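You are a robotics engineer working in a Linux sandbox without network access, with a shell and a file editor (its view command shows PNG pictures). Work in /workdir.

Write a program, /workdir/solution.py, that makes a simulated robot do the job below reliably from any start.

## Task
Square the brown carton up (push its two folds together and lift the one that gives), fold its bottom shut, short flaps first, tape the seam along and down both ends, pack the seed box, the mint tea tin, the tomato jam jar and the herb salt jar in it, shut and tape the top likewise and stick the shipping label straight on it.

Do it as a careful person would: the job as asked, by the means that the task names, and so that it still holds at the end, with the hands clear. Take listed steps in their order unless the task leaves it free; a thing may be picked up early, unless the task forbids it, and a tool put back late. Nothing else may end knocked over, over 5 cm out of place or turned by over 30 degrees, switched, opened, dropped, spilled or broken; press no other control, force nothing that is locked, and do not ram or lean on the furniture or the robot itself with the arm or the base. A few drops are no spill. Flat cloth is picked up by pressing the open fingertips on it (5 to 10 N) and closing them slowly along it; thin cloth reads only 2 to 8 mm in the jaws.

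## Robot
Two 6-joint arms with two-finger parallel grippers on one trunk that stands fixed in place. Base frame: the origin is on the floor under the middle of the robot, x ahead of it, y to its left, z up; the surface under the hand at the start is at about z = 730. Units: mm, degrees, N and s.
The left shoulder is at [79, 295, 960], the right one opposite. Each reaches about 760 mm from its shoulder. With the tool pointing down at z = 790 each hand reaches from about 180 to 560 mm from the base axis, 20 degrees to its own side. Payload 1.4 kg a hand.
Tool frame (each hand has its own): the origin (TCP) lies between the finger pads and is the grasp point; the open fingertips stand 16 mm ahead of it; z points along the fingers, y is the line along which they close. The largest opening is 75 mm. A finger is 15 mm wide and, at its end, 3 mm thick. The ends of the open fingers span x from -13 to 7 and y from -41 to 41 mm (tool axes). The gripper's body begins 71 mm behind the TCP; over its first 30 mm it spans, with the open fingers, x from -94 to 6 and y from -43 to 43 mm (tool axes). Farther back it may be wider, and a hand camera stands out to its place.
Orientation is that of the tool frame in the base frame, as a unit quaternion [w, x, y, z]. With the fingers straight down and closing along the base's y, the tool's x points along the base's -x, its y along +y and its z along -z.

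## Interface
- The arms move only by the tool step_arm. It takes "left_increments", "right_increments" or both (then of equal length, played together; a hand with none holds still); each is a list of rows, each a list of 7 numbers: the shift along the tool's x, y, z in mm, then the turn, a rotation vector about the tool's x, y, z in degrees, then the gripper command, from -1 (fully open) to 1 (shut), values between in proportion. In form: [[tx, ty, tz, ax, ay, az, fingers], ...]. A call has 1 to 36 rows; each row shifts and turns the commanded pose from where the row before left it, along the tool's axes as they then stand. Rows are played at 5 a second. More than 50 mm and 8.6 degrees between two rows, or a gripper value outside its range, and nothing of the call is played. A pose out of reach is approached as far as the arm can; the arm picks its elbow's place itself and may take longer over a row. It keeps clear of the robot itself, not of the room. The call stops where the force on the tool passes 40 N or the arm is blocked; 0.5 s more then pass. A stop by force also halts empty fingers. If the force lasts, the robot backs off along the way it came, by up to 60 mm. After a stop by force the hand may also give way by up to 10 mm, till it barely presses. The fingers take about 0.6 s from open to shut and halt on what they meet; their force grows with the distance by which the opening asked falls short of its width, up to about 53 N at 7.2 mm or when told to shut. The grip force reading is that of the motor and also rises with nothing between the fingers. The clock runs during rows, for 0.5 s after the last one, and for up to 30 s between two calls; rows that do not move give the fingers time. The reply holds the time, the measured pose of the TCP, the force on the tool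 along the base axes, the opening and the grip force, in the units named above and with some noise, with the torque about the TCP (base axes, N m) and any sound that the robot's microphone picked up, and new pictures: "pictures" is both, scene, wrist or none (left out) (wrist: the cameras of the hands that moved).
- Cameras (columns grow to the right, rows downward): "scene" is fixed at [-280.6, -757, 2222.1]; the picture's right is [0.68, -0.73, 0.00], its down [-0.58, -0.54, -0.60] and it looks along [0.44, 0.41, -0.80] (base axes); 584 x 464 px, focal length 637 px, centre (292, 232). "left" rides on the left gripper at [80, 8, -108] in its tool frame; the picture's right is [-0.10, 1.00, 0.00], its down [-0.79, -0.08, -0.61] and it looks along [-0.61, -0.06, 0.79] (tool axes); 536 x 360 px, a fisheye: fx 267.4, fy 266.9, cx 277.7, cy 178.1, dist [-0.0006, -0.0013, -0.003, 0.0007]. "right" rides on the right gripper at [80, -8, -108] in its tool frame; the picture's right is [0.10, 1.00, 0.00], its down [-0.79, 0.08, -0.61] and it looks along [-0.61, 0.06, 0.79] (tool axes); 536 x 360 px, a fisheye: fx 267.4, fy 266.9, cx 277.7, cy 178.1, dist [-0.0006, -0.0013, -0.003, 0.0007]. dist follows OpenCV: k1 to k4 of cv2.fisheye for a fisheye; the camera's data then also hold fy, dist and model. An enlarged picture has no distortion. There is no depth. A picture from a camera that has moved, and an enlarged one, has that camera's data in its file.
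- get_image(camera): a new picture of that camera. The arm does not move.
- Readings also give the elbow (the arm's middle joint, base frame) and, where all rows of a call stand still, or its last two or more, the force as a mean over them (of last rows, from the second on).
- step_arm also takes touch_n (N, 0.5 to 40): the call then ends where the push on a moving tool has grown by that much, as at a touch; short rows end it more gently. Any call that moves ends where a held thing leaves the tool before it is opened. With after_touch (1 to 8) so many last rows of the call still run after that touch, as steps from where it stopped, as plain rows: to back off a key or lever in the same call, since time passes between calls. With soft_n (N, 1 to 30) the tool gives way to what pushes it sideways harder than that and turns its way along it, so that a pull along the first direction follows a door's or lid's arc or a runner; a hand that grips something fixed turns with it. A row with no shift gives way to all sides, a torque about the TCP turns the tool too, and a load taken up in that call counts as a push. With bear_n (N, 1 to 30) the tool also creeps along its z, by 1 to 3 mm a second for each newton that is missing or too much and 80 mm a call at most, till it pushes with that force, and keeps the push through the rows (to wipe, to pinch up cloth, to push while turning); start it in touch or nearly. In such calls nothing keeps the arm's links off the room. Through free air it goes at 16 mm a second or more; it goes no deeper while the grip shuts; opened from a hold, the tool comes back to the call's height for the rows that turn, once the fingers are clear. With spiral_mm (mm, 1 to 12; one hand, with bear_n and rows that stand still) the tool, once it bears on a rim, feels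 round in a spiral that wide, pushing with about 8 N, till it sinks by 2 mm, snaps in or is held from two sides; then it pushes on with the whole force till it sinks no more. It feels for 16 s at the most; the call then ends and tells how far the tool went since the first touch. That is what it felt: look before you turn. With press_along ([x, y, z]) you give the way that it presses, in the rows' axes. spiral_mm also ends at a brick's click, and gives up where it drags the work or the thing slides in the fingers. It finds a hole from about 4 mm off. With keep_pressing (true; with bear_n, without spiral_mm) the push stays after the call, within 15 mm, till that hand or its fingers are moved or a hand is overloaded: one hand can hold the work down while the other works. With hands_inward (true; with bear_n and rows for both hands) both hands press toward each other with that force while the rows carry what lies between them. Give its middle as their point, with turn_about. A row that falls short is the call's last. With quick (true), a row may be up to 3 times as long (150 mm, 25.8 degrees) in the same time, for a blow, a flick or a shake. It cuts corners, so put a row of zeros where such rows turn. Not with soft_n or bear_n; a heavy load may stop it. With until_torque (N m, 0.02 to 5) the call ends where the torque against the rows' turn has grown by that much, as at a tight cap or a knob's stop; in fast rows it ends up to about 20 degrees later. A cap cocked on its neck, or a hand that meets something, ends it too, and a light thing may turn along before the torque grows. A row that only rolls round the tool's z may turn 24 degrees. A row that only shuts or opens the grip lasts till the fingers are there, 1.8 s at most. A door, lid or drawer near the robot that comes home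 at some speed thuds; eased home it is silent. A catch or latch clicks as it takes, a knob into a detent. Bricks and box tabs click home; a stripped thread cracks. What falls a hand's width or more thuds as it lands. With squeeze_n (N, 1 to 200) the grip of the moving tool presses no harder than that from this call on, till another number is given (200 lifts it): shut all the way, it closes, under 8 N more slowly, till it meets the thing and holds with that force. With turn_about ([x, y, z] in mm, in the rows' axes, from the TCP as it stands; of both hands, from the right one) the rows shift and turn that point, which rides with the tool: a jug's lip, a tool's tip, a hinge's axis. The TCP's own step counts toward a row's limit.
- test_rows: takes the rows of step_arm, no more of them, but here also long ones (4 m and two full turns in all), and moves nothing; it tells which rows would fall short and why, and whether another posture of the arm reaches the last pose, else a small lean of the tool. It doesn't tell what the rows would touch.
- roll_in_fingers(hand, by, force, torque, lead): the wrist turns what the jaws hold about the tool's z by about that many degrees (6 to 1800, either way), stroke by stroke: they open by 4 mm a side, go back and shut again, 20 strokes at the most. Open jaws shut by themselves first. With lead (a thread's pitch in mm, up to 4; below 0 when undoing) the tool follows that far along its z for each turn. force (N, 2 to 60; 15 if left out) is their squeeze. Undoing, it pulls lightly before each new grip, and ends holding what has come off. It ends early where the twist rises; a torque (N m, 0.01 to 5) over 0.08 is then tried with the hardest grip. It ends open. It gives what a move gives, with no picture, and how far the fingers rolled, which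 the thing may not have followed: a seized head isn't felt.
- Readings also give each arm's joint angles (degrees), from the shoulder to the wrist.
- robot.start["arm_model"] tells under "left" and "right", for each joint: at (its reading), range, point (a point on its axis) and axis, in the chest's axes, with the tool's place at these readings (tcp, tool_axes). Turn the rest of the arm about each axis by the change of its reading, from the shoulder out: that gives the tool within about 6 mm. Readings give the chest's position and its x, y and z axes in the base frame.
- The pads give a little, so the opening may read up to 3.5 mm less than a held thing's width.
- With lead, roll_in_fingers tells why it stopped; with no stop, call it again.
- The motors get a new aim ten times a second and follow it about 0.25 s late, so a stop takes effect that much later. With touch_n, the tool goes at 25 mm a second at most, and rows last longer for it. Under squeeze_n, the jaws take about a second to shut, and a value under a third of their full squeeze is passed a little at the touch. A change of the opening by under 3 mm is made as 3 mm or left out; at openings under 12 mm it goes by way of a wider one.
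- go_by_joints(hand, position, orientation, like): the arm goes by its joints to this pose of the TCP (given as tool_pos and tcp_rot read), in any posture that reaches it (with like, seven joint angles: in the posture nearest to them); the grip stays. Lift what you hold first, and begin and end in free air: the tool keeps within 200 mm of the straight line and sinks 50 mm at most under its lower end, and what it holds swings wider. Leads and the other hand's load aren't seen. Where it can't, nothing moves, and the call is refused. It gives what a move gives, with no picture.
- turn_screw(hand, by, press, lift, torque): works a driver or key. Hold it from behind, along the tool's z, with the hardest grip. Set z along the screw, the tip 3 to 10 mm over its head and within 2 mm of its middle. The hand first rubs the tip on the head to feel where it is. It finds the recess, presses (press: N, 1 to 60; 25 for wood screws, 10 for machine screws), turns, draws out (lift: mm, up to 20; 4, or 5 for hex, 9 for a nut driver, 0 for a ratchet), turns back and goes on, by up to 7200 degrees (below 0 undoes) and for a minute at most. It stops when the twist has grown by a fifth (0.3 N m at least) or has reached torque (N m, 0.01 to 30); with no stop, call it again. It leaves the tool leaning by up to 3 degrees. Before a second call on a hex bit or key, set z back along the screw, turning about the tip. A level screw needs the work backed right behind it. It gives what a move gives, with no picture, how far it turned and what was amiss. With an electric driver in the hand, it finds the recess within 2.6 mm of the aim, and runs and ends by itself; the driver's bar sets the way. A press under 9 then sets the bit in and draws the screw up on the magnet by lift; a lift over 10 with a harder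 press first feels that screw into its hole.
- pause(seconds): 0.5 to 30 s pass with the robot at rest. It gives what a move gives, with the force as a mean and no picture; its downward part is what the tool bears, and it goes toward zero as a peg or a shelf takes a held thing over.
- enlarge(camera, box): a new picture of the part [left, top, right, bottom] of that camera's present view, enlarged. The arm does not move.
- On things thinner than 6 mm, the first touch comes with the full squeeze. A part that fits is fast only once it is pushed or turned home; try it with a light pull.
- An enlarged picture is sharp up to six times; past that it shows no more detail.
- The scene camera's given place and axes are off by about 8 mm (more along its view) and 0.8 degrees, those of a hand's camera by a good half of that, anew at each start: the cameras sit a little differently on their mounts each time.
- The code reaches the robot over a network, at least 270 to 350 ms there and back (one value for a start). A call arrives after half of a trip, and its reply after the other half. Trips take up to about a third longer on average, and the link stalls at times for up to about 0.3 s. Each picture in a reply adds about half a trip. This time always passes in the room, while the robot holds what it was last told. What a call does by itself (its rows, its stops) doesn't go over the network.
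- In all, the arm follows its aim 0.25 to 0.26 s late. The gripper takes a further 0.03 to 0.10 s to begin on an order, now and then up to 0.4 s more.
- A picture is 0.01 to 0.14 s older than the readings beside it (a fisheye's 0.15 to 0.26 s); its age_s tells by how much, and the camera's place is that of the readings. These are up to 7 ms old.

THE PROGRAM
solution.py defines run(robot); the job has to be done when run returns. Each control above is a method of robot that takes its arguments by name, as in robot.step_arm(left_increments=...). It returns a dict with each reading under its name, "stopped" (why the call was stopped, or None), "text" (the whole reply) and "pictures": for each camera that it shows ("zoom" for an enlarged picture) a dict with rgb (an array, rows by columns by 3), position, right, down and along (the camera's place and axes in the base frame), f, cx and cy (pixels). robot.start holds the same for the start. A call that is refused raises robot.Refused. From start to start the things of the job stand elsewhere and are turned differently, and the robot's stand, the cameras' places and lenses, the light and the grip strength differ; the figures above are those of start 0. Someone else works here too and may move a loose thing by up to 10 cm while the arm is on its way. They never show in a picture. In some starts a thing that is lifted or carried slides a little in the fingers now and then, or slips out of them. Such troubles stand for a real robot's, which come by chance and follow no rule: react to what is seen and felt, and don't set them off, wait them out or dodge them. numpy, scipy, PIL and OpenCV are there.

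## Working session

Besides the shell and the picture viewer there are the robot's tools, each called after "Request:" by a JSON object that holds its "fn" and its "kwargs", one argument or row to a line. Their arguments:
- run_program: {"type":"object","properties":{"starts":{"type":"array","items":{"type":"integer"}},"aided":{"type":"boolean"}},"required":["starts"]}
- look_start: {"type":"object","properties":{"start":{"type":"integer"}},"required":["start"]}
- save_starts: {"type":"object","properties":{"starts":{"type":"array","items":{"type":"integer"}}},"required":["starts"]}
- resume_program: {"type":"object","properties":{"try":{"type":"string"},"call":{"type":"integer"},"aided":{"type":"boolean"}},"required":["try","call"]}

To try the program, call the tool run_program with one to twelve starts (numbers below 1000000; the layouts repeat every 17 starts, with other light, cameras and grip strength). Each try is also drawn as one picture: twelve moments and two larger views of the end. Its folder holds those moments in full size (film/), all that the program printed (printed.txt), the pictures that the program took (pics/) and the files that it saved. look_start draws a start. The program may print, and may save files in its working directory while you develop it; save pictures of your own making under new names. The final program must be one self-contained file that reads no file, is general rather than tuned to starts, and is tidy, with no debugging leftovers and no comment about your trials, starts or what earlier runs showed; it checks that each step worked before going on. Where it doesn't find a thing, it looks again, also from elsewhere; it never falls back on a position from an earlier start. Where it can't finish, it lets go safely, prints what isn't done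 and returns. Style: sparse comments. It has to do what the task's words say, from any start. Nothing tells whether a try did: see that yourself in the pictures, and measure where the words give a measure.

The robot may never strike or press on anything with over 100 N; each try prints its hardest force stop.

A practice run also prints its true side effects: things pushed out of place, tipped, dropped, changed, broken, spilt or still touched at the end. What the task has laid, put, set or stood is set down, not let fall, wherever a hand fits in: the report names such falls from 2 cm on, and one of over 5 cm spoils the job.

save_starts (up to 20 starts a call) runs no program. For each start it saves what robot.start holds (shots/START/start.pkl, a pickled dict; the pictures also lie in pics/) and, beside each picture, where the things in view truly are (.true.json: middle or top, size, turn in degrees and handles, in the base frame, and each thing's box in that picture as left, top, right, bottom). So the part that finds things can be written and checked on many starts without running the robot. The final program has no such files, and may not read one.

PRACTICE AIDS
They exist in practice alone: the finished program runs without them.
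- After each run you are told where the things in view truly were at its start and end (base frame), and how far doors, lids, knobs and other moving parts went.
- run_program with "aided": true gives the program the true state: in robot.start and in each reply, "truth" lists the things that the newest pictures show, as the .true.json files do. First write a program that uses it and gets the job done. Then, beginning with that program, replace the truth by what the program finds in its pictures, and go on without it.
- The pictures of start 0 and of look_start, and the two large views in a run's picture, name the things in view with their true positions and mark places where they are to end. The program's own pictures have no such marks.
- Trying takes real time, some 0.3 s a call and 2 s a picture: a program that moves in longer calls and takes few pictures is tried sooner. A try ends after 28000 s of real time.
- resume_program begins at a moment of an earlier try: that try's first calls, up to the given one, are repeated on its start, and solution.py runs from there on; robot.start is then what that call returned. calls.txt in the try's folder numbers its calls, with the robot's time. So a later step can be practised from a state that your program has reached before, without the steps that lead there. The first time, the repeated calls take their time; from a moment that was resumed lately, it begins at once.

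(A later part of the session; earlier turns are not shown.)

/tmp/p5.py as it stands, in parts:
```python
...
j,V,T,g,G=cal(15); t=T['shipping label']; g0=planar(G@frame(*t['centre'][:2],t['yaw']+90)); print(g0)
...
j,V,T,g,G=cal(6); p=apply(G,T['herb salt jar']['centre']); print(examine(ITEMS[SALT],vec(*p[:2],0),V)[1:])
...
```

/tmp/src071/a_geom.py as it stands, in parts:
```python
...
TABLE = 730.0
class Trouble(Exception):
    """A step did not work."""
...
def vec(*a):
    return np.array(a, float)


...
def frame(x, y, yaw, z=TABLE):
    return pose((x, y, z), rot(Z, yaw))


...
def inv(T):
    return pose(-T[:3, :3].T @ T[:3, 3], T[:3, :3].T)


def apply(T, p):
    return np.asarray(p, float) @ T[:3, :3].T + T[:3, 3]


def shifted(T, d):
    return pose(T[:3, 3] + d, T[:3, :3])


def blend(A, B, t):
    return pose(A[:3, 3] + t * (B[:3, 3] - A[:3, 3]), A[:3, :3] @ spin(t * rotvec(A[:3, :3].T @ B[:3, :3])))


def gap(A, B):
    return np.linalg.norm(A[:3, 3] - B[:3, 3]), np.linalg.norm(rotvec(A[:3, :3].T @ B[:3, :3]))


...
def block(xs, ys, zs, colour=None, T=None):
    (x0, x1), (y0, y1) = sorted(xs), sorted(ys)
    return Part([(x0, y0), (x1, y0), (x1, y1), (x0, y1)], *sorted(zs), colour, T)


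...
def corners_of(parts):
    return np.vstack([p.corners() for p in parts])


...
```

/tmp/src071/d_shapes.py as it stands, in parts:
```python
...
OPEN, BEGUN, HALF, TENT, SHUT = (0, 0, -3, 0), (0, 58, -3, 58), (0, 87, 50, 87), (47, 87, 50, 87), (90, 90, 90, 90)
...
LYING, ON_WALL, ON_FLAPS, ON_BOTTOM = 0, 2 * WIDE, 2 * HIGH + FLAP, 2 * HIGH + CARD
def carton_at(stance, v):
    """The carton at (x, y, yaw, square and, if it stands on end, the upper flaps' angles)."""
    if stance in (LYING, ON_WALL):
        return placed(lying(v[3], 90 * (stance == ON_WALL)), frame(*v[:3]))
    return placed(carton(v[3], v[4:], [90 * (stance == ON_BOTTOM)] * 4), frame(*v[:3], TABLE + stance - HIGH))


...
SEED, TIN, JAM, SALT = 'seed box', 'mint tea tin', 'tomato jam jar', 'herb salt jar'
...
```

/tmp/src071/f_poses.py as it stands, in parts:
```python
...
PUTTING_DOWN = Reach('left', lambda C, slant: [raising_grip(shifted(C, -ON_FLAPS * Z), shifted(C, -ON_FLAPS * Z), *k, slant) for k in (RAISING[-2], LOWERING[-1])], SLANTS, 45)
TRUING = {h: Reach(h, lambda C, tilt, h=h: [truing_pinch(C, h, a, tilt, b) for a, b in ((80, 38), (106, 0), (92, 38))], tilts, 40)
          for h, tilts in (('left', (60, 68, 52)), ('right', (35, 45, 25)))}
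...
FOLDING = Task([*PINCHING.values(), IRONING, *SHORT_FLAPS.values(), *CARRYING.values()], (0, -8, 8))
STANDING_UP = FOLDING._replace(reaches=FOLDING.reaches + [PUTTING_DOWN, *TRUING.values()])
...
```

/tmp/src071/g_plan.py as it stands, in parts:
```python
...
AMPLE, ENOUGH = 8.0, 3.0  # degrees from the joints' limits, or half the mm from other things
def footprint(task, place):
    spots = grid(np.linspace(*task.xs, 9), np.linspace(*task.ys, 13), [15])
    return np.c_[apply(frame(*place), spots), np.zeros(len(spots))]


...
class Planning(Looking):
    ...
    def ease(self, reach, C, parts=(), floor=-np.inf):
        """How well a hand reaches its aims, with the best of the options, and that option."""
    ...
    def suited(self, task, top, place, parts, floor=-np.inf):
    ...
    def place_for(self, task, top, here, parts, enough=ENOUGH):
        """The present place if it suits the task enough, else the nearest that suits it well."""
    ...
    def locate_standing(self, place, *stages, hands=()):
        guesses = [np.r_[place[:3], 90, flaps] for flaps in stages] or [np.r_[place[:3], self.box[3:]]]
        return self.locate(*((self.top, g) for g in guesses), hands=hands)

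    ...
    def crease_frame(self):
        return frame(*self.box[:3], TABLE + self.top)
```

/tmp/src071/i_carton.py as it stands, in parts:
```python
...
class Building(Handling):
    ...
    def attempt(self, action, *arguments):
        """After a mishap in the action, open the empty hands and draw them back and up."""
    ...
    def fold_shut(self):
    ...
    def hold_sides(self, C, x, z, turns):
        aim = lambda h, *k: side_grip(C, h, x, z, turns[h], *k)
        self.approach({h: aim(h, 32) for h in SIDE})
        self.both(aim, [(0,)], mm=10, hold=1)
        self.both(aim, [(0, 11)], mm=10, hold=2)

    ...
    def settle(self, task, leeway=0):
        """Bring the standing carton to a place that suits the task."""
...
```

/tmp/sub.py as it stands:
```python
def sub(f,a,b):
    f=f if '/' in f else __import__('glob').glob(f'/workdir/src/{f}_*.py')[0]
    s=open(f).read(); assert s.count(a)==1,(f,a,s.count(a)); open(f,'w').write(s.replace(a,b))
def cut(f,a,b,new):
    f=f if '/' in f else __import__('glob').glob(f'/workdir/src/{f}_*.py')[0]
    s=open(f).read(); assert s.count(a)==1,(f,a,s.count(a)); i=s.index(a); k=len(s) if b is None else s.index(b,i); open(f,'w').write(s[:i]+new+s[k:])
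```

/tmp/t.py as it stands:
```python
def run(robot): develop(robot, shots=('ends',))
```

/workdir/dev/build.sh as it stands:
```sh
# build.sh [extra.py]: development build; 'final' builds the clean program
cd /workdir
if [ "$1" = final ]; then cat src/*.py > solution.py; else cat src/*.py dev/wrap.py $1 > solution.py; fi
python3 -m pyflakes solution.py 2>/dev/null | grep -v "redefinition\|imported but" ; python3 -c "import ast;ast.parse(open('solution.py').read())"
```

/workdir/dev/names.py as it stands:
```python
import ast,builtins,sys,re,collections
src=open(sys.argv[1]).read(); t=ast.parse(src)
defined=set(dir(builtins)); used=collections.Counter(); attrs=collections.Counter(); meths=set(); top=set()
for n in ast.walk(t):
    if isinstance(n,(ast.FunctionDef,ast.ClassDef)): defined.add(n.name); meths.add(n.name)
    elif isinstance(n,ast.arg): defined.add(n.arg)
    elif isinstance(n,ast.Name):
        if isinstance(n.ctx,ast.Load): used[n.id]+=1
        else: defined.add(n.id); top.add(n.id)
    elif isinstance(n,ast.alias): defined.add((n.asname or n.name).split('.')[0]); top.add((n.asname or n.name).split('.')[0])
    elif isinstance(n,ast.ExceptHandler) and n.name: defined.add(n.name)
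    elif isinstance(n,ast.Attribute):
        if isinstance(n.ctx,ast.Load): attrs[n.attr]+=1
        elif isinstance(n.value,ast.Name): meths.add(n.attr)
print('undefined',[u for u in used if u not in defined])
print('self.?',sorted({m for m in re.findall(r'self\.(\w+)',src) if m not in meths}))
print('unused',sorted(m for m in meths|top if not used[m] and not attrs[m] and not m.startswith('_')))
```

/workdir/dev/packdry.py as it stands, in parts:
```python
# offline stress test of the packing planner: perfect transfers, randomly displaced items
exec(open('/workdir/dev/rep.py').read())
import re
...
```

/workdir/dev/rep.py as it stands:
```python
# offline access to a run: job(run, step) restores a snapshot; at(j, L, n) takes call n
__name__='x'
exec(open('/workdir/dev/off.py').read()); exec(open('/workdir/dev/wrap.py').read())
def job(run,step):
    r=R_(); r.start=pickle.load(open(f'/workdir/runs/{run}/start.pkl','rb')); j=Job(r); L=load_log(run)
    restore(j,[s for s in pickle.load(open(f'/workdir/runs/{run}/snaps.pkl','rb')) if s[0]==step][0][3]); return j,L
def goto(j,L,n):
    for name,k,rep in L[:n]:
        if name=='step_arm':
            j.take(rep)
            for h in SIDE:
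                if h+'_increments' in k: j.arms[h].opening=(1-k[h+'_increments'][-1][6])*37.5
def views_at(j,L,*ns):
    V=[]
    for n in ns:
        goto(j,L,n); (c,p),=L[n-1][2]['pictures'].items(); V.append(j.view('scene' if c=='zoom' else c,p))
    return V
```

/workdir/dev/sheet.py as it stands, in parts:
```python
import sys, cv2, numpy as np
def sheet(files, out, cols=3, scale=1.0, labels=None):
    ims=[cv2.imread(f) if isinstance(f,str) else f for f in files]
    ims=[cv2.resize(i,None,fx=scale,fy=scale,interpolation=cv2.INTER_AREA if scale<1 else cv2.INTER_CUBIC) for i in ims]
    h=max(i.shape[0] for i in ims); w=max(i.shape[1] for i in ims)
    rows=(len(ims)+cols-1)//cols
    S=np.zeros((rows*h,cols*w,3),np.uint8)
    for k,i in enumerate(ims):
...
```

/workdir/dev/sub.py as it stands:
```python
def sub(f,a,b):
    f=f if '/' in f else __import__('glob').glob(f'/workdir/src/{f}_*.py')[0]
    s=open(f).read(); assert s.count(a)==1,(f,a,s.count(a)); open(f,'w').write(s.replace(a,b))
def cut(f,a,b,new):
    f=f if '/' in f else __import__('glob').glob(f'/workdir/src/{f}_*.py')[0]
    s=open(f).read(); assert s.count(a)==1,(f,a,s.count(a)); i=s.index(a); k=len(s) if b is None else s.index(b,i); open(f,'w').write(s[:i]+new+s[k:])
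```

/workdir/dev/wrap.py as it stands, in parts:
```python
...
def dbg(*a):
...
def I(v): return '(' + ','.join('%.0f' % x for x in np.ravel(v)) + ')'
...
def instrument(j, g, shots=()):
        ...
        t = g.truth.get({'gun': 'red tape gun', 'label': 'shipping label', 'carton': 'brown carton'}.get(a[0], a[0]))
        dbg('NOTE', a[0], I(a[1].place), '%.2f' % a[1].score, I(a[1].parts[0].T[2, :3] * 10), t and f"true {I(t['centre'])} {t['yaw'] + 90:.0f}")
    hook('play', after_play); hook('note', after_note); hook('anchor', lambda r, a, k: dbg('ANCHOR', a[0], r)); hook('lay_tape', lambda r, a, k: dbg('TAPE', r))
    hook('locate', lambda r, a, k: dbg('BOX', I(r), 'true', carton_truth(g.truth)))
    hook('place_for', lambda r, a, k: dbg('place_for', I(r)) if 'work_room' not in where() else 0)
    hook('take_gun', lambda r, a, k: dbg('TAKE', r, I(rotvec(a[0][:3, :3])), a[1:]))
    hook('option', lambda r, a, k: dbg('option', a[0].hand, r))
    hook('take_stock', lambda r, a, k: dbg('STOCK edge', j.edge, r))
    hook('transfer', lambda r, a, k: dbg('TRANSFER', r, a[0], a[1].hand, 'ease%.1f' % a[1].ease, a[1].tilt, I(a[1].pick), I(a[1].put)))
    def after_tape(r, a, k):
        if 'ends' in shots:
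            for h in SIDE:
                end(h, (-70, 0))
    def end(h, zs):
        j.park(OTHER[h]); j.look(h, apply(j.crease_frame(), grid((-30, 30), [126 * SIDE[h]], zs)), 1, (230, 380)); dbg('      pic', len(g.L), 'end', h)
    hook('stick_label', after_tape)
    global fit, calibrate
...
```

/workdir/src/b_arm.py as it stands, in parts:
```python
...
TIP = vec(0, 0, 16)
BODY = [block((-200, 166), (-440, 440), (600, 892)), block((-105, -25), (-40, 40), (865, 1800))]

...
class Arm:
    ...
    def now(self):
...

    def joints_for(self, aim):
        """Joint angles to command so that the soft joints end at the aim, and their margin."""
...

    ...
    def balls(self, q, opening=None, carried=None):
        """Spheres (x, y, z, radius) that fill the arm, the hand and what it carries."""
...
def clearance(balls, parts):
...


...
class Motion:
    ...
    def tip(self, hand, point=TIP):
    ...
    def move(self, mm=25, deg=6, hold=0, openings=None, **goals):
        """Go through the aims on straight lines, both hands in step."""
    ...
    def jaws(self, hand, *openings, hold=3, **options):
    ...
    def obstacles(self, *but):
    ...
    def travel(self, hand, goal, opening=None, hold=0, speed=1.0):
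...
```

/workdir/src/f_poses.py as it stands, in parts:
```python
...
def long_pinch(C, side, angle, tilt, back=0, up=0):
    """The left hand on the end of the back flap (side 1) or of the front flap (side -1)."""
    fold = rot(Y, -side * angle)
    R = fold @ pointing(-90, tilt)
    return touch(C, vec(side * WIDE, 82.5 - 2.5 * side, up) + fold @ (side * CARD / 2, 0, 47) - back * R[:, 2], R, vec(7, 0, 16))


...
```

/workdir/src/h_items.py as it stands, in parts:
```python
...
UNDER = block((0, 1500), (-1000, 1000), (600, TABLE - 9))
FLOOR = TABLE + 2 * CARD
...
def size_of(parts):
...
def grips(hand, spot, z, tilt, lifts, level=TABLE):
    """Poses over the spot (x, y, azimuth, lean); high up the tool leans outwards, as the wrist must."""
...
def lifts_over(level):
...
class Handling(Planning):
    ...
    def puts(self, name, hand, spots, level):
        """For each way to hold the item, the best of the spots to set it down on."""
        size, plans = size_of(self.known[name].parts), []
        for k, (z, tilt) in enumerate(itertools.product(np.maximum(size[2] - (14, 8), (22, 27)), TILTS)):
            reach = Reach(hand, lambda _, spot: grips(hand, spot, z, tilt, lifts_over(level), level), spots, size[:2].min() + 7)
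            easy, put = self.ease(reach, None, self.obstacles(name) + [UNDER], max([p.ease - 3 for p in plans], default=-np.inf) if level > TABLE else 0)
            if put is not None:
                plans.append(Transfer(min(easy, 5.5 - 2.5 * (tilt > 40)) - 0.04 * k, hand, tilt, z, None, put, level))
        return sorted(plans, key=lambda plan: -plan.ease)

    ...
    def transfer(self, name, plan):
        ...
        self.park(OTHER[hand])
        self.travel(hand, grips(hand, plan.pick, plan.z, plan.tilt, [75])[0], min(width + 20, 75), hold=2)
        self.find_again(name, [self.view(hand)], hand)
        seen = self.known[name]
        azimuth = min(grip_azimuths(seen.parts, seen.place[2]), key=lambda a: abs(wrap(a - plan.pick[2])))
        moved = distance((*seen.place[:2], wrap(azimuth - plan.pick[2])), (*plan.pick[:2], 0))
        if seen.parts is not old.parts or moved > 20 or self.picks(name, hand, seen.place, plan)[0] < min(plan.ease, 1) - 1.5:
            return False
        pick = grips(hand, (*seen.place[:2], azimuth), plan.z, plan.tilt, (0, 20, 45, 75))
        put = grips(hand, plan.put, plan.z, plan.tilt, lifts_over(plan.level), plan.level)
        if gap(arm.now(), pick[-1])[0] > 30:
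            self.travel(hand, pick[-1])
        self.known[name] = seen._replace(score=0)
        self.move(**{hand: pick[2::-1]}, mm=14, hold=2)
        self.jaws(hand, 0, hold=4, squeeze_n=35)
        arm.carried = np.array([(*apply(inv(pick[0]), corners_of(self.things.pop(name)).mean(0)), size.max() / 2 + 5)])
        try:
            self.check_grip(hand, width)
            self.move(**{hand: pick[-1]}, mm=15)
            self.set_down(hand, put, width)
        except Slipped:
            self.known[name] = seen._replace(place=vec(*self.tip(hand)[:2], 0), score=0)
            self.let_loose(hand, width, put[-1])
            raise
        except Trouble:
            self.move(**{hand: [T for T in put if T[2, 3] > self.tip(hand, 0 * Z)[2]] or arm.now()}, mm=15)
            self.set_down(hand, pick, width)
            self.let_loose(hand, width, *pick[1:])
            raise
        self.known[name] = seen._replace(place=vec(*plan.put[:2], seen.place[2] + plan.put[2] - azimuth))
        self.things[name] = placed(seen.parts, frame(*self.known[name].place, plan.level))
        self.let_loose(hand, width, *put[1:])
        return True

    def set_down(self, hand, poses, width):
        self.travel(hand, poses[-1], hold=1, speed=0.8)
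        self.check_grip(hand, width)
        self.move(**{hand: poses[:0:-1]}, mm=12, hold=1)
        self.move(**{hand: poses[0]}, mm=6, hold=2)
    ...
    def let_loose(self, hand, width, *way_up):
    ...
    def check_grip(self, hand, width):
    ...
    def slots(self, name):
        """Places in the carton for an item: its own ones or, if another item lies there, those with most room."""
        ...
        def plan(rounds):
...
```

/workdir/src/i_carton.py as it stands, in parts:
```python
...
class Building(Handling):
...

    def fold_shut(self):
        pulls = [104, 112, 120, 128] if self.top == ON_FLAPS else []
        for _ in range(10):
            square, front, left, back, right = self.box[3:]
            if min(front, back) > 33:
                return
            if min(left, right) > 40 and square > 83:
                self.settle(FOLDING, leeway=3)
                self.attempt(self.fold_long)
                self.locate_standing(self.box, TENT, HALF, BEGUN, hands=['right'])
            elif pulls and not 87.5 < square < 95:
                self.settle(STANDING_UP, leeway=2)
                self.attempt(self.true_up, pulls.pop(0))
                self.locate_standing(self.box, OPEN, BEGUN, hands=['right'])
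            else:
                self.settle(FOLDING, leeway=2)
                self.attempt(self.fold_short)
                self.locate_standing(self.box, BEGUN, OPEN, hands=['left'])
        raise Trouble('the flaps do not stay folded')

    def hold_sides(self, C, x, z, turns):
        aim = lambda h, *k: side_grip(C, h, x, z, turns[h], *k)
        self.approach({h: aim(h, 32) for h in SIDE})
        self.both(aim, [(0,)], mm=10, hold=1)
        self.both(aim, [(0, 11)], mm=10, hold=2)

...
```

```bash
cd /workdir && grep -h "^TRANSFER True.* right " runs/072*/dbg.txt | awk '{print $3,$4,$(NF-3),$(NF-2),$NF}' | sed 's/([-0-9]*,[-0-9]*,[-0-9]*,/lean /' | sort | awk '{k=$1; a[k]=a[k]" "$3"/"$4"/"$6} END{for(k in a) print k, a[k]}' | sed 's/ease//g; s/)//g'; cat > /tmp/b.py <<'E'
exec(open('/workdir/dev/rep.py').read())
np.set_printoptions(precision=0,suppress=True,linewidth=200)
for run,box in (('072_start81',(349,-149,8,89,-1,1,-2,1)),('072_start35',(409,-134,7,91,-1,1,-1,1))):
  for bias in (0,4):
    j,L=job(run,6); j.box=np.array(box,float)+bias*vec(0,0,0,0,1,0,1,0); j.things['carton']=parts=carton_at(ON_BOTTOM,j.box); C=frame(*box[:3],TABLE); j.top=ON_BOTTOM
    true=carton_at(ON_BOTTOM,np.array(box,float))
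    for n in (SEED,TIN,SALT): del j.things[n]
    for p in j.puts(JAM,'right',j.slots(JAM),FLOOR)[:4]:
        G=grips('right',p.put,p.z,p.tilt,lifts_over(FLOOR),FLOOR); qs=[j.right.joints_for(T) for T in G]
        fine=[j.right.joints_for(blend(a,b,t)) for a,b in zip(G,G[1:]) for t in (0.25,0.5,0.75)]
        print(run,bias,'ease%.1f'%p.ease,p.tilt,p.z,apply(inv(C),vec(*p.put[:2],730))[:2],round(p.put[2]-box[2]),p.put[3],'joint',np.array([m for _,m in qs]),'back flap',np.array([clearance(j.right.balls(q,59),true[1:2]) for q,_ in qs]),'between %.0f'%min(clearance(j.right.balls(q,59),true[1:2]) for q,_ in fine),'all %.0f'%min(clearance(j.right.balls(q,59),true) for q,_ in qs))
E
python3 /tmp/b.py
```

```text
herb  3.1/0/6 3.4/0/0 3.6/0/6 3.7/0/6 3.9/-10/6 4.0/0/0 4.1/-10/6 4.6/0/0 4.8/0/0 5.0/0/0
tomato  2.2/-26/14 2.2/-26/14 2.3/-26/8 2.5/-10/8 2.6/-26/8 2.7/-10/8 2.7/-10/8 2.8/-10/8 3.0/-10/8 4.8/-10/8
seed  3.3/0/20 3.5/0/24 4.0/0/24 4.0/0/24 4.1/0/24 4.3/0/24 4.5/0/24 4.6/0/24 4.6/0/24 4.7/0/24
mint  3.1/-26/8 3.5/-26/8 3.8/-26/14 3.9/-26/8 4.1/-26/8 4.2/-26/8 4.3/-26/8 4.9/-26/14 4.9/-26/8 4.9/-26/8
072_start81 0 ease2.9 -10 54.0 [  2. -70.] 98 8 joint [41. 41. 41. 41. 37. 29. 26.] back flap [ 7.  7.  8.  8. 21. 42. 64.] between 7 all 7
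072_start81 0 ease2.7 45 48.0 [-14. -70.] -82 0 joint [7. 7. 7. 7. 6. 5. 3.] back flap [11.  9. 10. 10. 15. 30. 54.] between 9 all 8
072_start81 0 ease2.4 -26 48.0 [  2. -70.] 98 8 joint [51. 51. 50. 44. 36. 27. 24.] back flap [12. 11. 11. 11. 12. 29. 61.] between 10 all 5
072_start81 0 ease2.4 45 54.0 [-14. -70.] -82 0 joint [7. 7. 7. 7. 6. 5. 3.] back flap [ 9.  9. 10. 10. 16. 33. 58.] between 9 all 8
072_start81 4 ease2.4 45 48.0 [  2. -70.] -82 8 joint [6. 6. 6. 6. 6. 6. 5.] back flap [13. 13. 13. 14. 20. 39. 62.] between 13 all 5
072_start81 4 ease2.4 -26 48.0 [  2. -70.] 98 8 joint [51. 51. 50. 44. 36. 27. 24.] back flap [12. 11. 11. 11. 12. 29. 61.] between 10 all 5
072_start81 4 ease2.0 -26 54.0 [  2. -70.] 98 8 joint [51. 51. 49. 42. 34. 26. 23.] back flap [12. 11. 10. 10. 11. 34. 64.] between 10 all 6
072_start81 4 ease2.0 45 54.0 [  2. -70.] -82 8 joint [6. 6. 6. 6. 6. 6. 5.] back flap [13. 12. 13. 13. 22. 42. 66.] between 12 all 5
072_start35 0 ease4.0 -26 54.0 [  2. -70.] 98 8 joint [44. 44. 44. 40. 33. 25. 24.] back flap [12. 11. 10. 10. 11. 34. 64.] between 10 all 9
072_start35 0 ease3.3 -26 48.0 [  2. -70.] 98 8 joint [44. 44. 44. 41. 34. 27. 25.] back flap [12. 11. 10. 11. 12. 29. 61.] between 10 all 7
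072_start35 0 ease2.7 45 48.0 [-14. -70.] -82 0 joint [10. 10. 10. 10.  9.  8.  7.] back flap [10.  9.  9. 10. 15. 30. 54.] between 9 all 9
072_start35 0 ease2.7 -10 54.0 [  2. -70.] 98 8 joint [36. 36. 36. 36. 36. 29. 27.] back flap [ 7.  7.  8.  8. 21. 42. 64.] between 7 all 6
072_start35 4 ease2.9 -26 48.0 [  2. -70.] 98 8 joint [44. 44. 44. 41. 34. 27. 25.] back flap [12. 11. 10. 11. 12. 29. 61.] between 10 all 7
072_start35 4 ease2.7 45 48.0 [  2. -70.] -82 8 joint [9. 9. 9. 9. 9. 9. 8.] back flap [13. 13. 13. 14. 20. 39. 62.] between 13 all 7
072_start35 4 ease2.4 45 54.0 [  2. -70.] -82 8 joint [9. 9. 9. 9. 9. 9. 8.] back flap [12. 12. 13. 13. 22. 42. 66.] between 12 all 7
072_start35 4 ease2.0 -26 54.0 [  2. -70.] 98 8 joint [44. 44. 44. 40. 33. 25. 24.] back flap [12. 11. 10. 10. 11. 34. 64.] between 10 all 9
```

```bash
cd /workdir && rm -rf /tmp/src072 && cp -r src /tmp/src072 && cat > /tmp/e.py <<'E'
exec(open('/tmp/sub.py').read())
sub('b',"block((-200, 166), (-440, 440), (600, 892))","block((-200, 172), (-440, 440), (600, 892))")
sub('h','''        size, plans = size_of(self.known[name].parts), []
''','''        size, parts, plans = size_of(self.known[name].parts), self.obstacles(name) + [UNDER], []
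        if level > TABLE:  # more room is kept from the long flaps, whose edges catch the hand
            parts += carton_at(ON_BOTTOM, self.box + (0, 0, 0, 0, 3.5, 0, 3.5, 0))[1::6]
''')
sub('h',"self.ease(reach, None, self.obstacles(name) + [UNDER], max([p.ease - 3","self.ease(reach, None, parts, max([p.ease - 3")
sub('h',"min(easy, 5.5 - 2.5 * (tilt > 40)) - 0.04 * k","(min(easy, 5.5) if tilt < 40 else min(easy - 0.7, 3)) - 0.04 * k")
cut('h',"        pick = grips(hand, (*seen.place[:2], azimuth), plan.z","        self.known[name] = seen._replace(place=vec(*plan.put[:2]",'''        pick = grips(hand, (*seen.place[:2], azimuth), plan.z, plan.tilt, (0, 20, 45, 75))
        put = grips(hand, plan.put, plan.z, plan.tilt, lifts_over(plan.level), plan.level)
        if gap(arm.now(), pick[-1])[0] > 30:
            self.travel(hand, pick[-1])
        self.known[name] = seen._replace(score=0)
        try:
            self.move(**{hand: pick[2::-1]}, mm=14, hold=2)
            self.jaws(hand, 0, hold=4, squeeze_n=35)
        except Trouble:
            self.let_loose(hand, width + 11, pick[-1])
            raise
        high = max(self.tip(hand, 0 * Z)[2] - pick[0][2, 3] - 4, 0)
        pick, put = ([shifted(T, high * Z) for T in poses] for poses in (pick, put))
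        arm.carried = np.array([(*apply(inv(pick[0]), corners_of(self.things.pop(name)).mean(0)), size.max() / 2 + 5)])
        try:
            self.check_grip(hand, width)
            self.move(**{hand: pick[-1]}, mm=15)
            self.set_down(hand, put, width)
        except Slipped:
            self.known[name] = seen._replace(place=vec(*self.tip(hand)[:2], 0), score=0)
            self.let_loose(hand, width, put[-1])
            raise
        except Trouble:
            with suppress(Trouble):
                self.move(**{hand: [T for T in put if T[2, 3] > self.tip(hand, 0 * Z)[2]] or arm.now()}, mm=15)
            with suppress(Trouble):
                self.set_down(hand, pick, width)
            self.let_loose(hand, width, pick[-1])
            raise
''')
cut('i',"    def fold_shut(self):","    def hold_sides(self",'''    def fold_shut(self):
        pulls = [104, 112, 120, 128] if self.top == ON_FLAPS else []
        shut = lambda: min(self.box[[4, 6]]) > 33
        short_flaps_in = lambda: min(self.box[[5, 7]]) > 40 and self.box[3] > 83
        skew = lambda: pulls and not 87.5 < self.box[3] < 95
        for _ in range(10):
            if shut():
                return
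            if short_flaps_in():
                self.settle(FOLDING, leeway=3)
                self.attempt(self.fold_long)
                self.locate_standing(self.box, TENT, HALF, BEGUN, hands=['right'])
                continue
            if not skew():
                self.settle(FOLDING, leeway=2)
            if skew():
                self.settle(STANDING_UP, leeway=2)
                self.attempt(self.true_up, pulls.pop(0))
                self.locate_standing(self.box, OPEN, BEGUN, hands=['right'])
            else:
                self.attempt(self.fold_short)
                self.locate_standing(self.box, BEGUN, OPEN, hands=['left'])
        raise Trouble('the flaps do not stay folded')

''')
E
python3 /tmp/e.py; grep -n "^STANDING_UP\|^FOLDING\|^TRUING" -A3 src/f_poses.py | cut -c1-260; for d in runs/06[7-9]* runs/07*; do sed -n '/^===== 2 /,/^===== 4 /p' $d/dbg.txt | grep -o "^BOX ([-0-9]*,[-0-9]*,[-0-9]*,[0-9]*\|carry:\|true_up:\|fold_short:\|fold_long:" | sed 's/BOX (//; s/://' | uniq | tr '\n' ' ' | sed "s#^#${d#runs/} #" | cut -c1-200; echo; done | grep carry
```

```text
149:TRUING = {h: Reach(h, lambda C, tilt, h=h: [truing_pinch(C, h, a, tilt, b) for a, b in ((80, 38), (106, 0), (92, 38))], tilts, 40)
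150-          for h, tilts in (('left', (60, 68, 52)), ('right', (35, 45, 25)))}
151-SHORT_FLAPS = {h: Reach(h, lambda C, turn, h=h: [short_push(C, h, a, turn, 3 * (a > 0)) for a in (-18, 30, 80, 115)], (0, 8, -8, 16, -16, 24), 40) for h in SIDE}
152-PINCHING = {s: Reach('left', lambda C, tilt, s=s: [long_pinch(C, s, a, tilt, b) for a, b in ((-4, 50), (0, 0), (45, 0), (78, 0), (78, 45))], tilts, 10)
--
173:FOLDING = Task([*PINCHING.values(), IRONING, *SHORT_FLAPS.values(), *CARRYING.values()], (0, -8, 8))
174:STANDING_UP = FOLDING._replace(reaches=FOLDING.reaches + [PUTTING_DOWN, *TRUING.values()])
175-TAPING = Task([ROLLING, PINNING, BRIDGING, *CARRYING.values()], (36, 31, 41, 26, 45), overhang=8)
176-TURNING_OVER = Task([*TURNING.values(), *CARRYING.values()], (0, -8, 8, 16), (-135, 115), overhang=30)
177-LABELLING = Task([SEATING, *CARRYING.values()], (30, 20, 10, 0, 40))
067_start33 416,-155,1,87 true_up 417,-158,1,91 fold_short 417,-163,1,90 fold_long 428,-149,-9,90 carry 423,-154,1,90 fold_long 432,-166,0,91 fold_long 443,-177,0,93 fold_long 457,-186,-3,92 fold_long
072_start23 425,-120,-0,89 carry 438,-134,1,74 fold_short 440,-166,53,54 carry 456,-141,70,50 carry 451,-139,70,52 carry 451,-137,70,53 true_up 451,-139,70,52 carry 452,-137,70,53 carry 416,-108,50,58
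```

```bash
cd /workdir && sh dev/build.sh /tmp/t.py; head -8 dev/off.py | cut -c1-160; cat > /tmp/b.py <<'E'
exec(open('/workdir/dev/rep.py').read())
import glob,os
for d in sorted(glob.glob('/workdir/runs/072*')):
    run=os.path.basename(d)
    try: j,L=job(run,3)
    except IndexError: continue
    parts=j.obstacles('carton'); C=j.crease_frame(); g=footprint(FOLDING,j.box[:3])
    print(run,I(j.box),'edge',j.edge,'ground %.1f edge %.1f'%(clearance(g,parts)/2, ENOUGH+(g[:,0].min()-j.edge)/2),['%.1f'%j.ease(r,C,parts)[0] for r in STANDING_UP.reaches], [l.strip() for l in open(d+'/dbg.txt').read().split('===== 2 ')[1].splitlines() if 'place_for' in l][0])
E
python3 /tmp/b.py
```

```text
import glob
exec(''.join(open(f).read() for f in sorted(glob.glob('/workdir/src/*.py'))))
import pickle,sys,time; sys.path.insert(0,'/workdir/dev')
from sheet import sheet
np.set_printoptions(precision=1,suppress=True,linewidth=170)
class R_: pass
def load(run):
    r=R_(); r.start,L=pickle.load(open(f'/workdir/runs/{run}/log.pkl','rb')); j=Looking(r); V=[]; T={t['name']:t for t in r.start.get('truth',[])}
072_start23 (425,-120,-0,89,2,0,-0,0) edge 338 ground 51.5 edge 4.5 ['8.0', '8.0', '5.3', '8.0', '8.0', '8.0', '8.0', '8.0', '8.0', '8.0'] place_for (440,-135,0)
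072_start25 (444,-118,1,89,2,-1,-6,1) edge 278 ground 35.6 edge 43.1 ['8.0', '8.0', '8.0', '8.0', '8.0', '8.0', '8.0', '8.0', '8.0', '8.0'] place_for (440,-135,0)
072_start28 (436,-124,1,88,1,1,-5,-1) edge 338 ground 61.0 edge 9.7 ['8.0', '8.0', '8.0', '8.0', '8.0', '8.0', '8.0', '8.0', '8.0', '8.0'] place_for (440,-135,0)
072_start35 (413,-125,1,85,1,-2,-4,2) edge 228 ground 18.2 edge 52.5 ['8.0', '8.0', '8.0', '8.0', '8.0', '8.0', '8.0', '8.0', '8.0', '8.0'] place_for (425,-135,0)
072_start38 (421,-136,1,86,3,1,-5,0) edge 233 ground 40.1 edge 54.1 ['8.0', '8.0', '8.0', '8.0', '8.0', '8.0', '8.0', '8.0', '8.0', '8.0'] place_for (425,-150,0)
072_start41 (415,-158,1,86,-0,-1,-7,-0) edge 218 ground 34.3 edge 57.9 ['8.0', '8.0', '8.0', '8.0', '8.0', '8.0', '8.0', '8.0', '8.0', '8.0'] place_for (425,-165,0)
072_start48 (411,-138,0,90,2,-1,0,0) edge 228 ground 25.9 edge 52.4 ['7.9', '8.0', '8.0', '8.0', '8.0', '8.0', '8.0', '8.0', '8.0', '8.0'] place_for (425,-150,0)
072_start70 (438,-138,1,88,0,-0,-5,-0) edge 333 ground 77.1 edge 12.6 ['8.0', '8.0', '7.6', '8.0', '8.0', '8.0', '8.0', '8.0', '8.0', '8.0'] place_for (440,-150,0)
072_start73 (436,-107,-0,90,2,1,-4,-2) edge 328 ground 55.7 edge 15.1 ['8.0', '8.0', '5.5', '8.0', '8.0', '8.0', '8.0', '8.0', '8.0', '8.0'] place_for (440,-120,0)
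072_start81 (421,-142,1,86,3,1,-7,0) edge 138 ground 26.2 edge 101.3 ['8.0', '8.0', '8.0', '8.0', '8.0', '8.0', '8.0', '8.0', '8.0', '8.0'] place_for (425,-150,0)
072_start84 (422,-155,2,88,0,-1,-4,2) edge 178 ground 44.7 edge 81.0 ['8.0', '8.0', '8.0', '8.0', '7.8', '8.0', '8.0', '8.0', '8.0', '8.0'] place_for (425,-165,0)
```

```bash
cd /workdir && cat > /tmp/b.py <<'E'
exec(open('/workdir/dev/rep.py').read())
j,L=job('072_start23',3)
parts=j.obstacles('carton')
print(j.box, j.top, j.place_for(FOLDING,j.top,j.box,parts,1), j.suited(FOLDING,j.top,j.box[:3],parts,0), j.suited(STANDING_UP,j.top,j.box[:3],parts,0))
C=j.crease_frame()
print([(r.hand,'%.1f'%j.ease(r,C,parts,0)[0]) for r in FOLDING.reaches], FOLDING.xs, FOLDING.ys)
j.box[3]=89.4
E
python3 /tmp/b.py; sed -n '/^===== 3 /,+12p' runs/072_start23/dbg.txt | cut -c1-170; grep -n "^Task = " -A2 src/f_poses.py | cut -c1-200
```

```text
[ 425.1 -119.5   -0.    89.1    2.2    0.5   -0.1    0.3] 181.0 [ 440. -135.    0.] 0.5062129854441082 0.5062129854441082
[('left', '8.0'), ('left', '8.0'), ('right', '5.3'), ('left', '8.0'), ('right', '8.0'), ('left', '8.0'), ('right', '8.0')] (-84, 84) (-119, 119)
===== 3 fold the bottom shut call 105
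place_for (440,-135,0)
  107 t368 travel:461<park:923<approach:1657<hold_sides:1855<carry:1870 L(305,348,1030) f(1,-0,2) w45 
  108 t373 travel:461<approach:1659<hold_sides:1855<carry:1870<attempt: R(427,-275,877) f(0,0,0) w0 
  109 t376 travel:461<approach:1659<hold_sides:1855<carry:1870<attempt: L(429,36,872) f(-1,0,1) w0 
  110 t378 hold_sides:1856<carry:1870<attempt:1664<settle:1880<fold_shu L(432,2,875) f(-2,1,0) w0 R(429,-242,878) f(3,-2,-0) w0 
  111 t380 hold_sides:1857<carry:1870<attempt:1664<settle:1880<fold_shu L(431,-3,878) f(1,7,0) w0 R(428,-236,880) f(2,-8,-1) w0 
  112 t382 carry:1871<attempt:1664<settle:1880<fold_shut:1848 L(442,-18,877) f(0,8,1) w0 R(441,-251,879) f(-0,-7,1) w0 
  113 t384 carry:1872<attempt:1664<settle:1880<fold_shut:1848 L(447,19,881) f(2,-2,-1) w0 R(446,-290,883) f(-3,2,-0) w0 
  114 t388 travel:461<park:923<locate:1312<locate_moved:1334<settle:188 L(305,349,1031) f(-0,-0,-1) w0 
  115 t393 travel:461<park:923<locate:1312<locate_moved:1334<settle:188 R(179,-515,1029) f(-0,0,-1) w0 
    fit (438,-134,1,74,2,0,-2,1) q0.94 n184 [0.6 1.1 0.3 0.9 1.8 1.5 0.9 2.3] 2
    fit (438,-134,1,74,2,0,-2,1) q0.94 n182 [0.6 1.1 0.3 0.9 1.8 1.5 1.  2.3] 2
167:Task = namedtuple('Task', 'reaches yaws xs ys overhang free', defaults=((-84, 84), (-119, 119), -8, EMPTY))
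168-SQUARING = Task([
169-    Reach('left', lambda C, slant: TAKING_UP.aims(C @ SQUARED, slant), SLANTS, 75),
```

```bash
cd /workdir && cat > /tmp/e.py <<'E'
exec(open('/tmp/sub.py').read())
sub('f',"STANDING_UP = FOLDING._replace(reaches=FOLDING.reaches + [PUTTING_DOWN, *TRUING.values()])","TRUING_UP = FOLDING._replace(reaches=FOLDING.reaches + [*TRUING.values()])\nSTANDING_UP = TRUING_UP._replace(reaches=TRUING_UP.reaches + [PUTTING_DOWN], overhang=-20)")
sub('i',"                self.settle(FOLDING, leeway=2)\n            if skew():\n                self.settle(STANDING_UP, leeway=2)","                self.settle(FOLDING, leeway=4 if self.top == ON_FLAPS else 2)  # carrying skews the open tube\n            if skew():\n                self.settle(TRUING_UP, leeway=4)")
E
python3 /tmp/e.py; for d in runs/072*; do echo "${d#runs/}: $(grep -o '^TAPE.*\|^TAKE False\|^TRANSFER False\|^!!\|^===== [0-9]*\| true_up:\| fold_short:\| fold_long:\| open_up:\| drag:\| carry:\| take_label:\| swing_round:\| raise_tube:\|^TAKE True\|^TRANSFER True' $d/dbg.txt | sed 's/===== /|/; s/True, True, True/ok/; s/[ :]//g; s/TAKETrue/gun/; s/TRANSFERTrue/T/; s/TRANSFERFalse/Tx/' | uniq -c | awk '{printf "%s%s ", $2, ($2=="T"||$2=="gun"||$2=="Tx"?$1:($2~/fold_|true_|swing|take_l/? ":"$1:""))}' | cut -c1-330)"; done | grep -v "start23\|start44"; python3 dev/sheet2.py 072 70 73 28 25 81
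```

```text
072_start25: |0 T3 |1 open_up |2 raise_tube |3 fold_short:3 fold_long:17 |4 carry gun2 TAPE(ok) |5 swing_round:8 |6 carry T8 |7 carry fold_short:3 fold_long:17 |8 carry gun1 TAPE(ok) |9 gun1 |10 take_label:5 
072_start28: |0 T1 |1 open_up |2 raise_tube |3 fold_short:3 fold_long:17 |4 carry gun2 TAPE(ok) |5 carry swing_round:8 |6 carry drag T7 |7 carry fold_short:3 fold_long:17 |8 carry gun1 TAPE(ok) |9 gun1 |10 carry take_label:5 
072_start35: |0 T4 |1 open_up |2 raise_tube |3 true_up:5 fold_short:3 fold_long:17 |4 carry gun1 TAPE(ok) |5 carry swing_round:8 |6 carry T4 Tx1 T1 !! T3 |7 carry fold_short:3 fold_long:17 |8 carry gun1 TAPE(ok) |9 |10 carry take_label:5 
072_start38: |0 T2 |1 open_up |2 raise_tube |3 true_up:5 fold_short:3 fold_long:17 |4 carry gun2 TAPE(ok) |5 swing_round:8 |6 carry T8 |7 carry fold_short:3 fold_long:17 |8 carry gun1 TAPE(ok) |9 gun1 |10 take_label:5 
072_start41: |0 T2 |1 open_up |2 raise_tube |3 true_up:5 fold_short:3 fold_long:17 |4 carry gun2 TAPE(ok) |5 carry swing_round:8 |6 T6 |7 carry fold_short:3 fold_long:17 |8 carry gun1 TAPE(True,True,False) gun1 TAPE(ok) |9 gun1 |10 carry take_label:5 
072_start48: |0 T3 |1 open_up |2 raise_tube |3 fold_short:3 fold_long:17 |4 carry gun2 TAPE(ok) |5 carry swing_round:8 |6 T7 |7 carry fold_short:3 fold_long:17 |8 carry gun1 TAPE(ok) |9 gun1 |10 carry take_label:5 
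072_start70: |0 T1 |1 open_up |2 raise_tube |3 fold_short:3 fold_long:17 |4 carry gun2 TAPE(ok) |5 swing_round:8 |6 carry drag T7 |7 carry fold_short:3 fold_long:17 |8 carry gun1 TAPE(ok) |9 gun1 |10 take_label:5 
072_start73: |0 T1 |1 open_up |2 raise_tube |3 fold_short:3 fold_long:17 |4 carry gun2 TAPE(ok) |5 carry swing_round:8 |6 carry T8 |7 carry fold_short:3 fold_long:17 |8 carry gun1 TAPE(ok) |9 gun1 |10 carry take_label:5 
072_start81: |0 T2 |1 open_up |2 raise_tube |3 true_up:5 fold_short:3 fold_long:17 |4 carry gun1 TAPE(True,False,False) carry gun1 TAPE(ok) |5 carry swing_round:8 |6 carry T6 !! T3 |7 carry fold_short:3 fold_long:17 |8 carry gun1 TAPE(ok) |9 |10 take_label:5 
072_start84: |0 T1 |1 open_up |2 raise_tube |3 fold_short:3 fold_long:17 |4 carry gun2 TAPE(ok) |5 swing_round:8 |6 carry T6 |7 carry fold_short:3 fold_long:17 |8 carry gun1 TAPE(ok) |9 gun1 |10 take_label:5 
```

View /tmp/v.png

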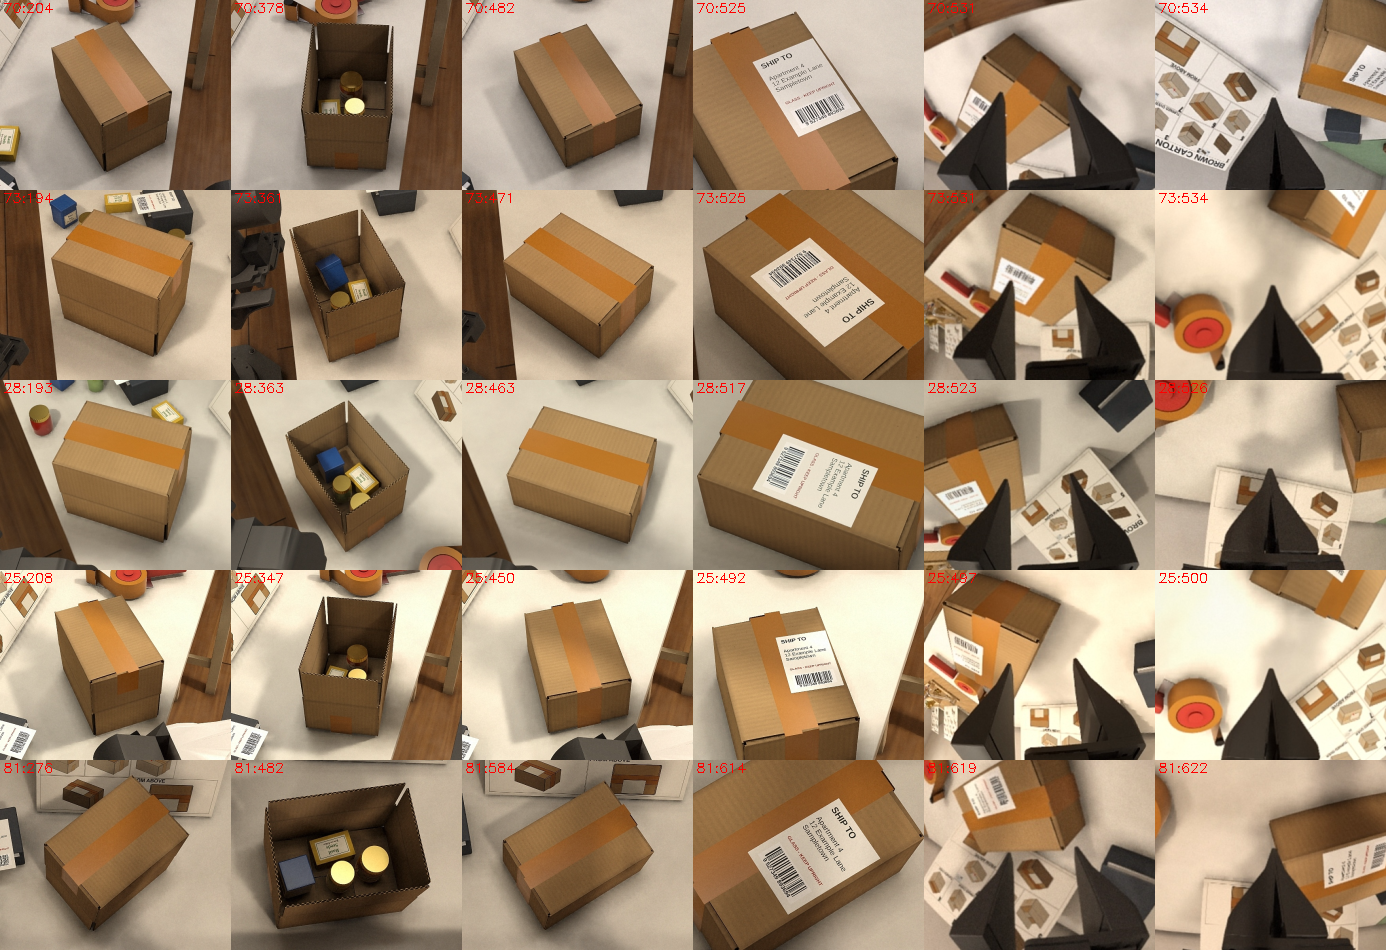

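```bash
cd /workdir && sh dev/build.sh final && python3 dev/names.py solution.py && wc -l solution.py && diff -r /tmp/src072 src
```

```text
undefined []
self.? []
unused ['run']
2283 solution.py
diff -r /tmp/src072/b_arm.py src/b_arm.py
10c10
< BODY = [block((-200, 166), (-440, 440), (600, 892)), block((-105, -25), (-40, 40), (865, 1800))]
---
> BODY = [block((-200, 172), (-440, 440), (600, 892)), block((-105, -25), (-40, 40), (865, 1800))]
diff -r /tmp/src072/f_poses.py src/f_poses.py
174c174,175
< STANDING_UP = FOLDING._replace(reaches=FOLDING.reaches + [PUTTING_DOWN, *TRUING.values()])
---
> TRUING_UP = FOLDING._replace(reaches=FOLDING.reaches + [*TRUING.values()])
> STANDING_UP = TRUING_UP._replace(reaches=TRUING_UP.reaches + [PUTTING_DOWN], overhang=-20)
diff -r /tmp/src072/h_items.py src/h_items.py
65c65,67
<         size, plans = size_of(self.known[name].parts), []
---
>         size, parts, plans = size_of(self.known[name].parts), self.obstacles(name) + [UNDER], []
>         if level > TABLE:  # more room is kept from the long flaps, whose edges catch the hand
>             parts += carton_at(ON_BOTTOM, self.box + (0, 0, 0, 0, 3.5, 0, 3.5, 0))[1::6]
68c70
<             easy, put = self.ease(reach, None, self.obstacles(name) + [UNDER], max([p.ease - 3 for p in plans], default=-np.inf) if level > TABLE else 0)
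---
>             easy, put = self.ease(reach, None, parts, max([p.ease - 3 for p in plans], default=-np.inf) if level > TABLE else 0)
70c72
<                 plans.append(Transfer(min(easy, 5.5 - 2.5 * (tilt > 40)) - 0.04 * k, hand, tilt, z, None, put, level))
---
>                 plans.append(Transfer((min(easy, 5.5) if tilt < 40 else min(easy - 0.7, 3)) - 0.04 * k, hand, tilt, z, None, put, level))
108,109c110,117
<         self.move(**{hand: pick[2::-1]}, mm=14, hold=2)
<         self.jaws(hand, 0, hold=4, squeeze_n=35)
---
>         try:
>             self.move(**{hand: pick[2::-1]}, mm=14, hold=2)
>             self.jaws(hand, 0, hold=4, squeeze_n=35)
>         except Trouble:
>             self.let_loose(hand, width + 11, pick[-1])
>             raise
>         high = max(self.tip(hand, 0 * Z)[2] - pick[0][2, 3] - 4, 0)
>         pick, put = ([shifted(T, high * Z) for T in poses] for poses in (pick, put))
120,122c128,132
<             self.move(**{hand: [T for T in put if T[2, 3] > self.tip(hand, 0 * Z)[2]] or arm.now()}, mm=15)
<             self.set_down(hand, pick, width)
<             self.let_loose(hand, width, *pick[1:])
---
>             with suppress(Trouble):
>                 self.move(**{hand: [T for T in put if T[2, 3] > self.tip(hand, 0 * Z)[2]] or arm.now()}, mm=15)
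>             with suppress(Trouble):
>                 self.set_down(hand, pick, width)
>             self.let_loose(hand, width, pick[-1])
diff -r /tmp/src072/i_carton.py src/i_carton.py
185a186,188
>         shut = lambda: min(self.box[[4, 6]]) > 33
>         short_flaps_in = lambda: min(self.box[[5, 7]]) > 40 and self.box[3] > 83
>         skew = lambda: pulls and not 87.5 < self.box[3] < 95
187,188c190
<             square, front, left, back, right = self.box[3:]
<             if min(front, back) > 33:
---
>             if shut():
190c192
<             if min(left, right) > 40 and square > 83:
---
>             if short_flaps_in():
194,195c196,200
<             elif pulls and not 87.5 < square < 95:
<                 self.settle(STANDING_UP, leeway=2)
---
>                 continue
>             if not skew():
>                 self.settle(FOLDING, leeway=4 if self.top == ON_FLAPS else 2)  # carrying skews the open tube
>             if skew():
>                 self.settle(TRUING_UP, leeway=4)
199d203
<                 self.settle(FOLDING, leeway=2)
```

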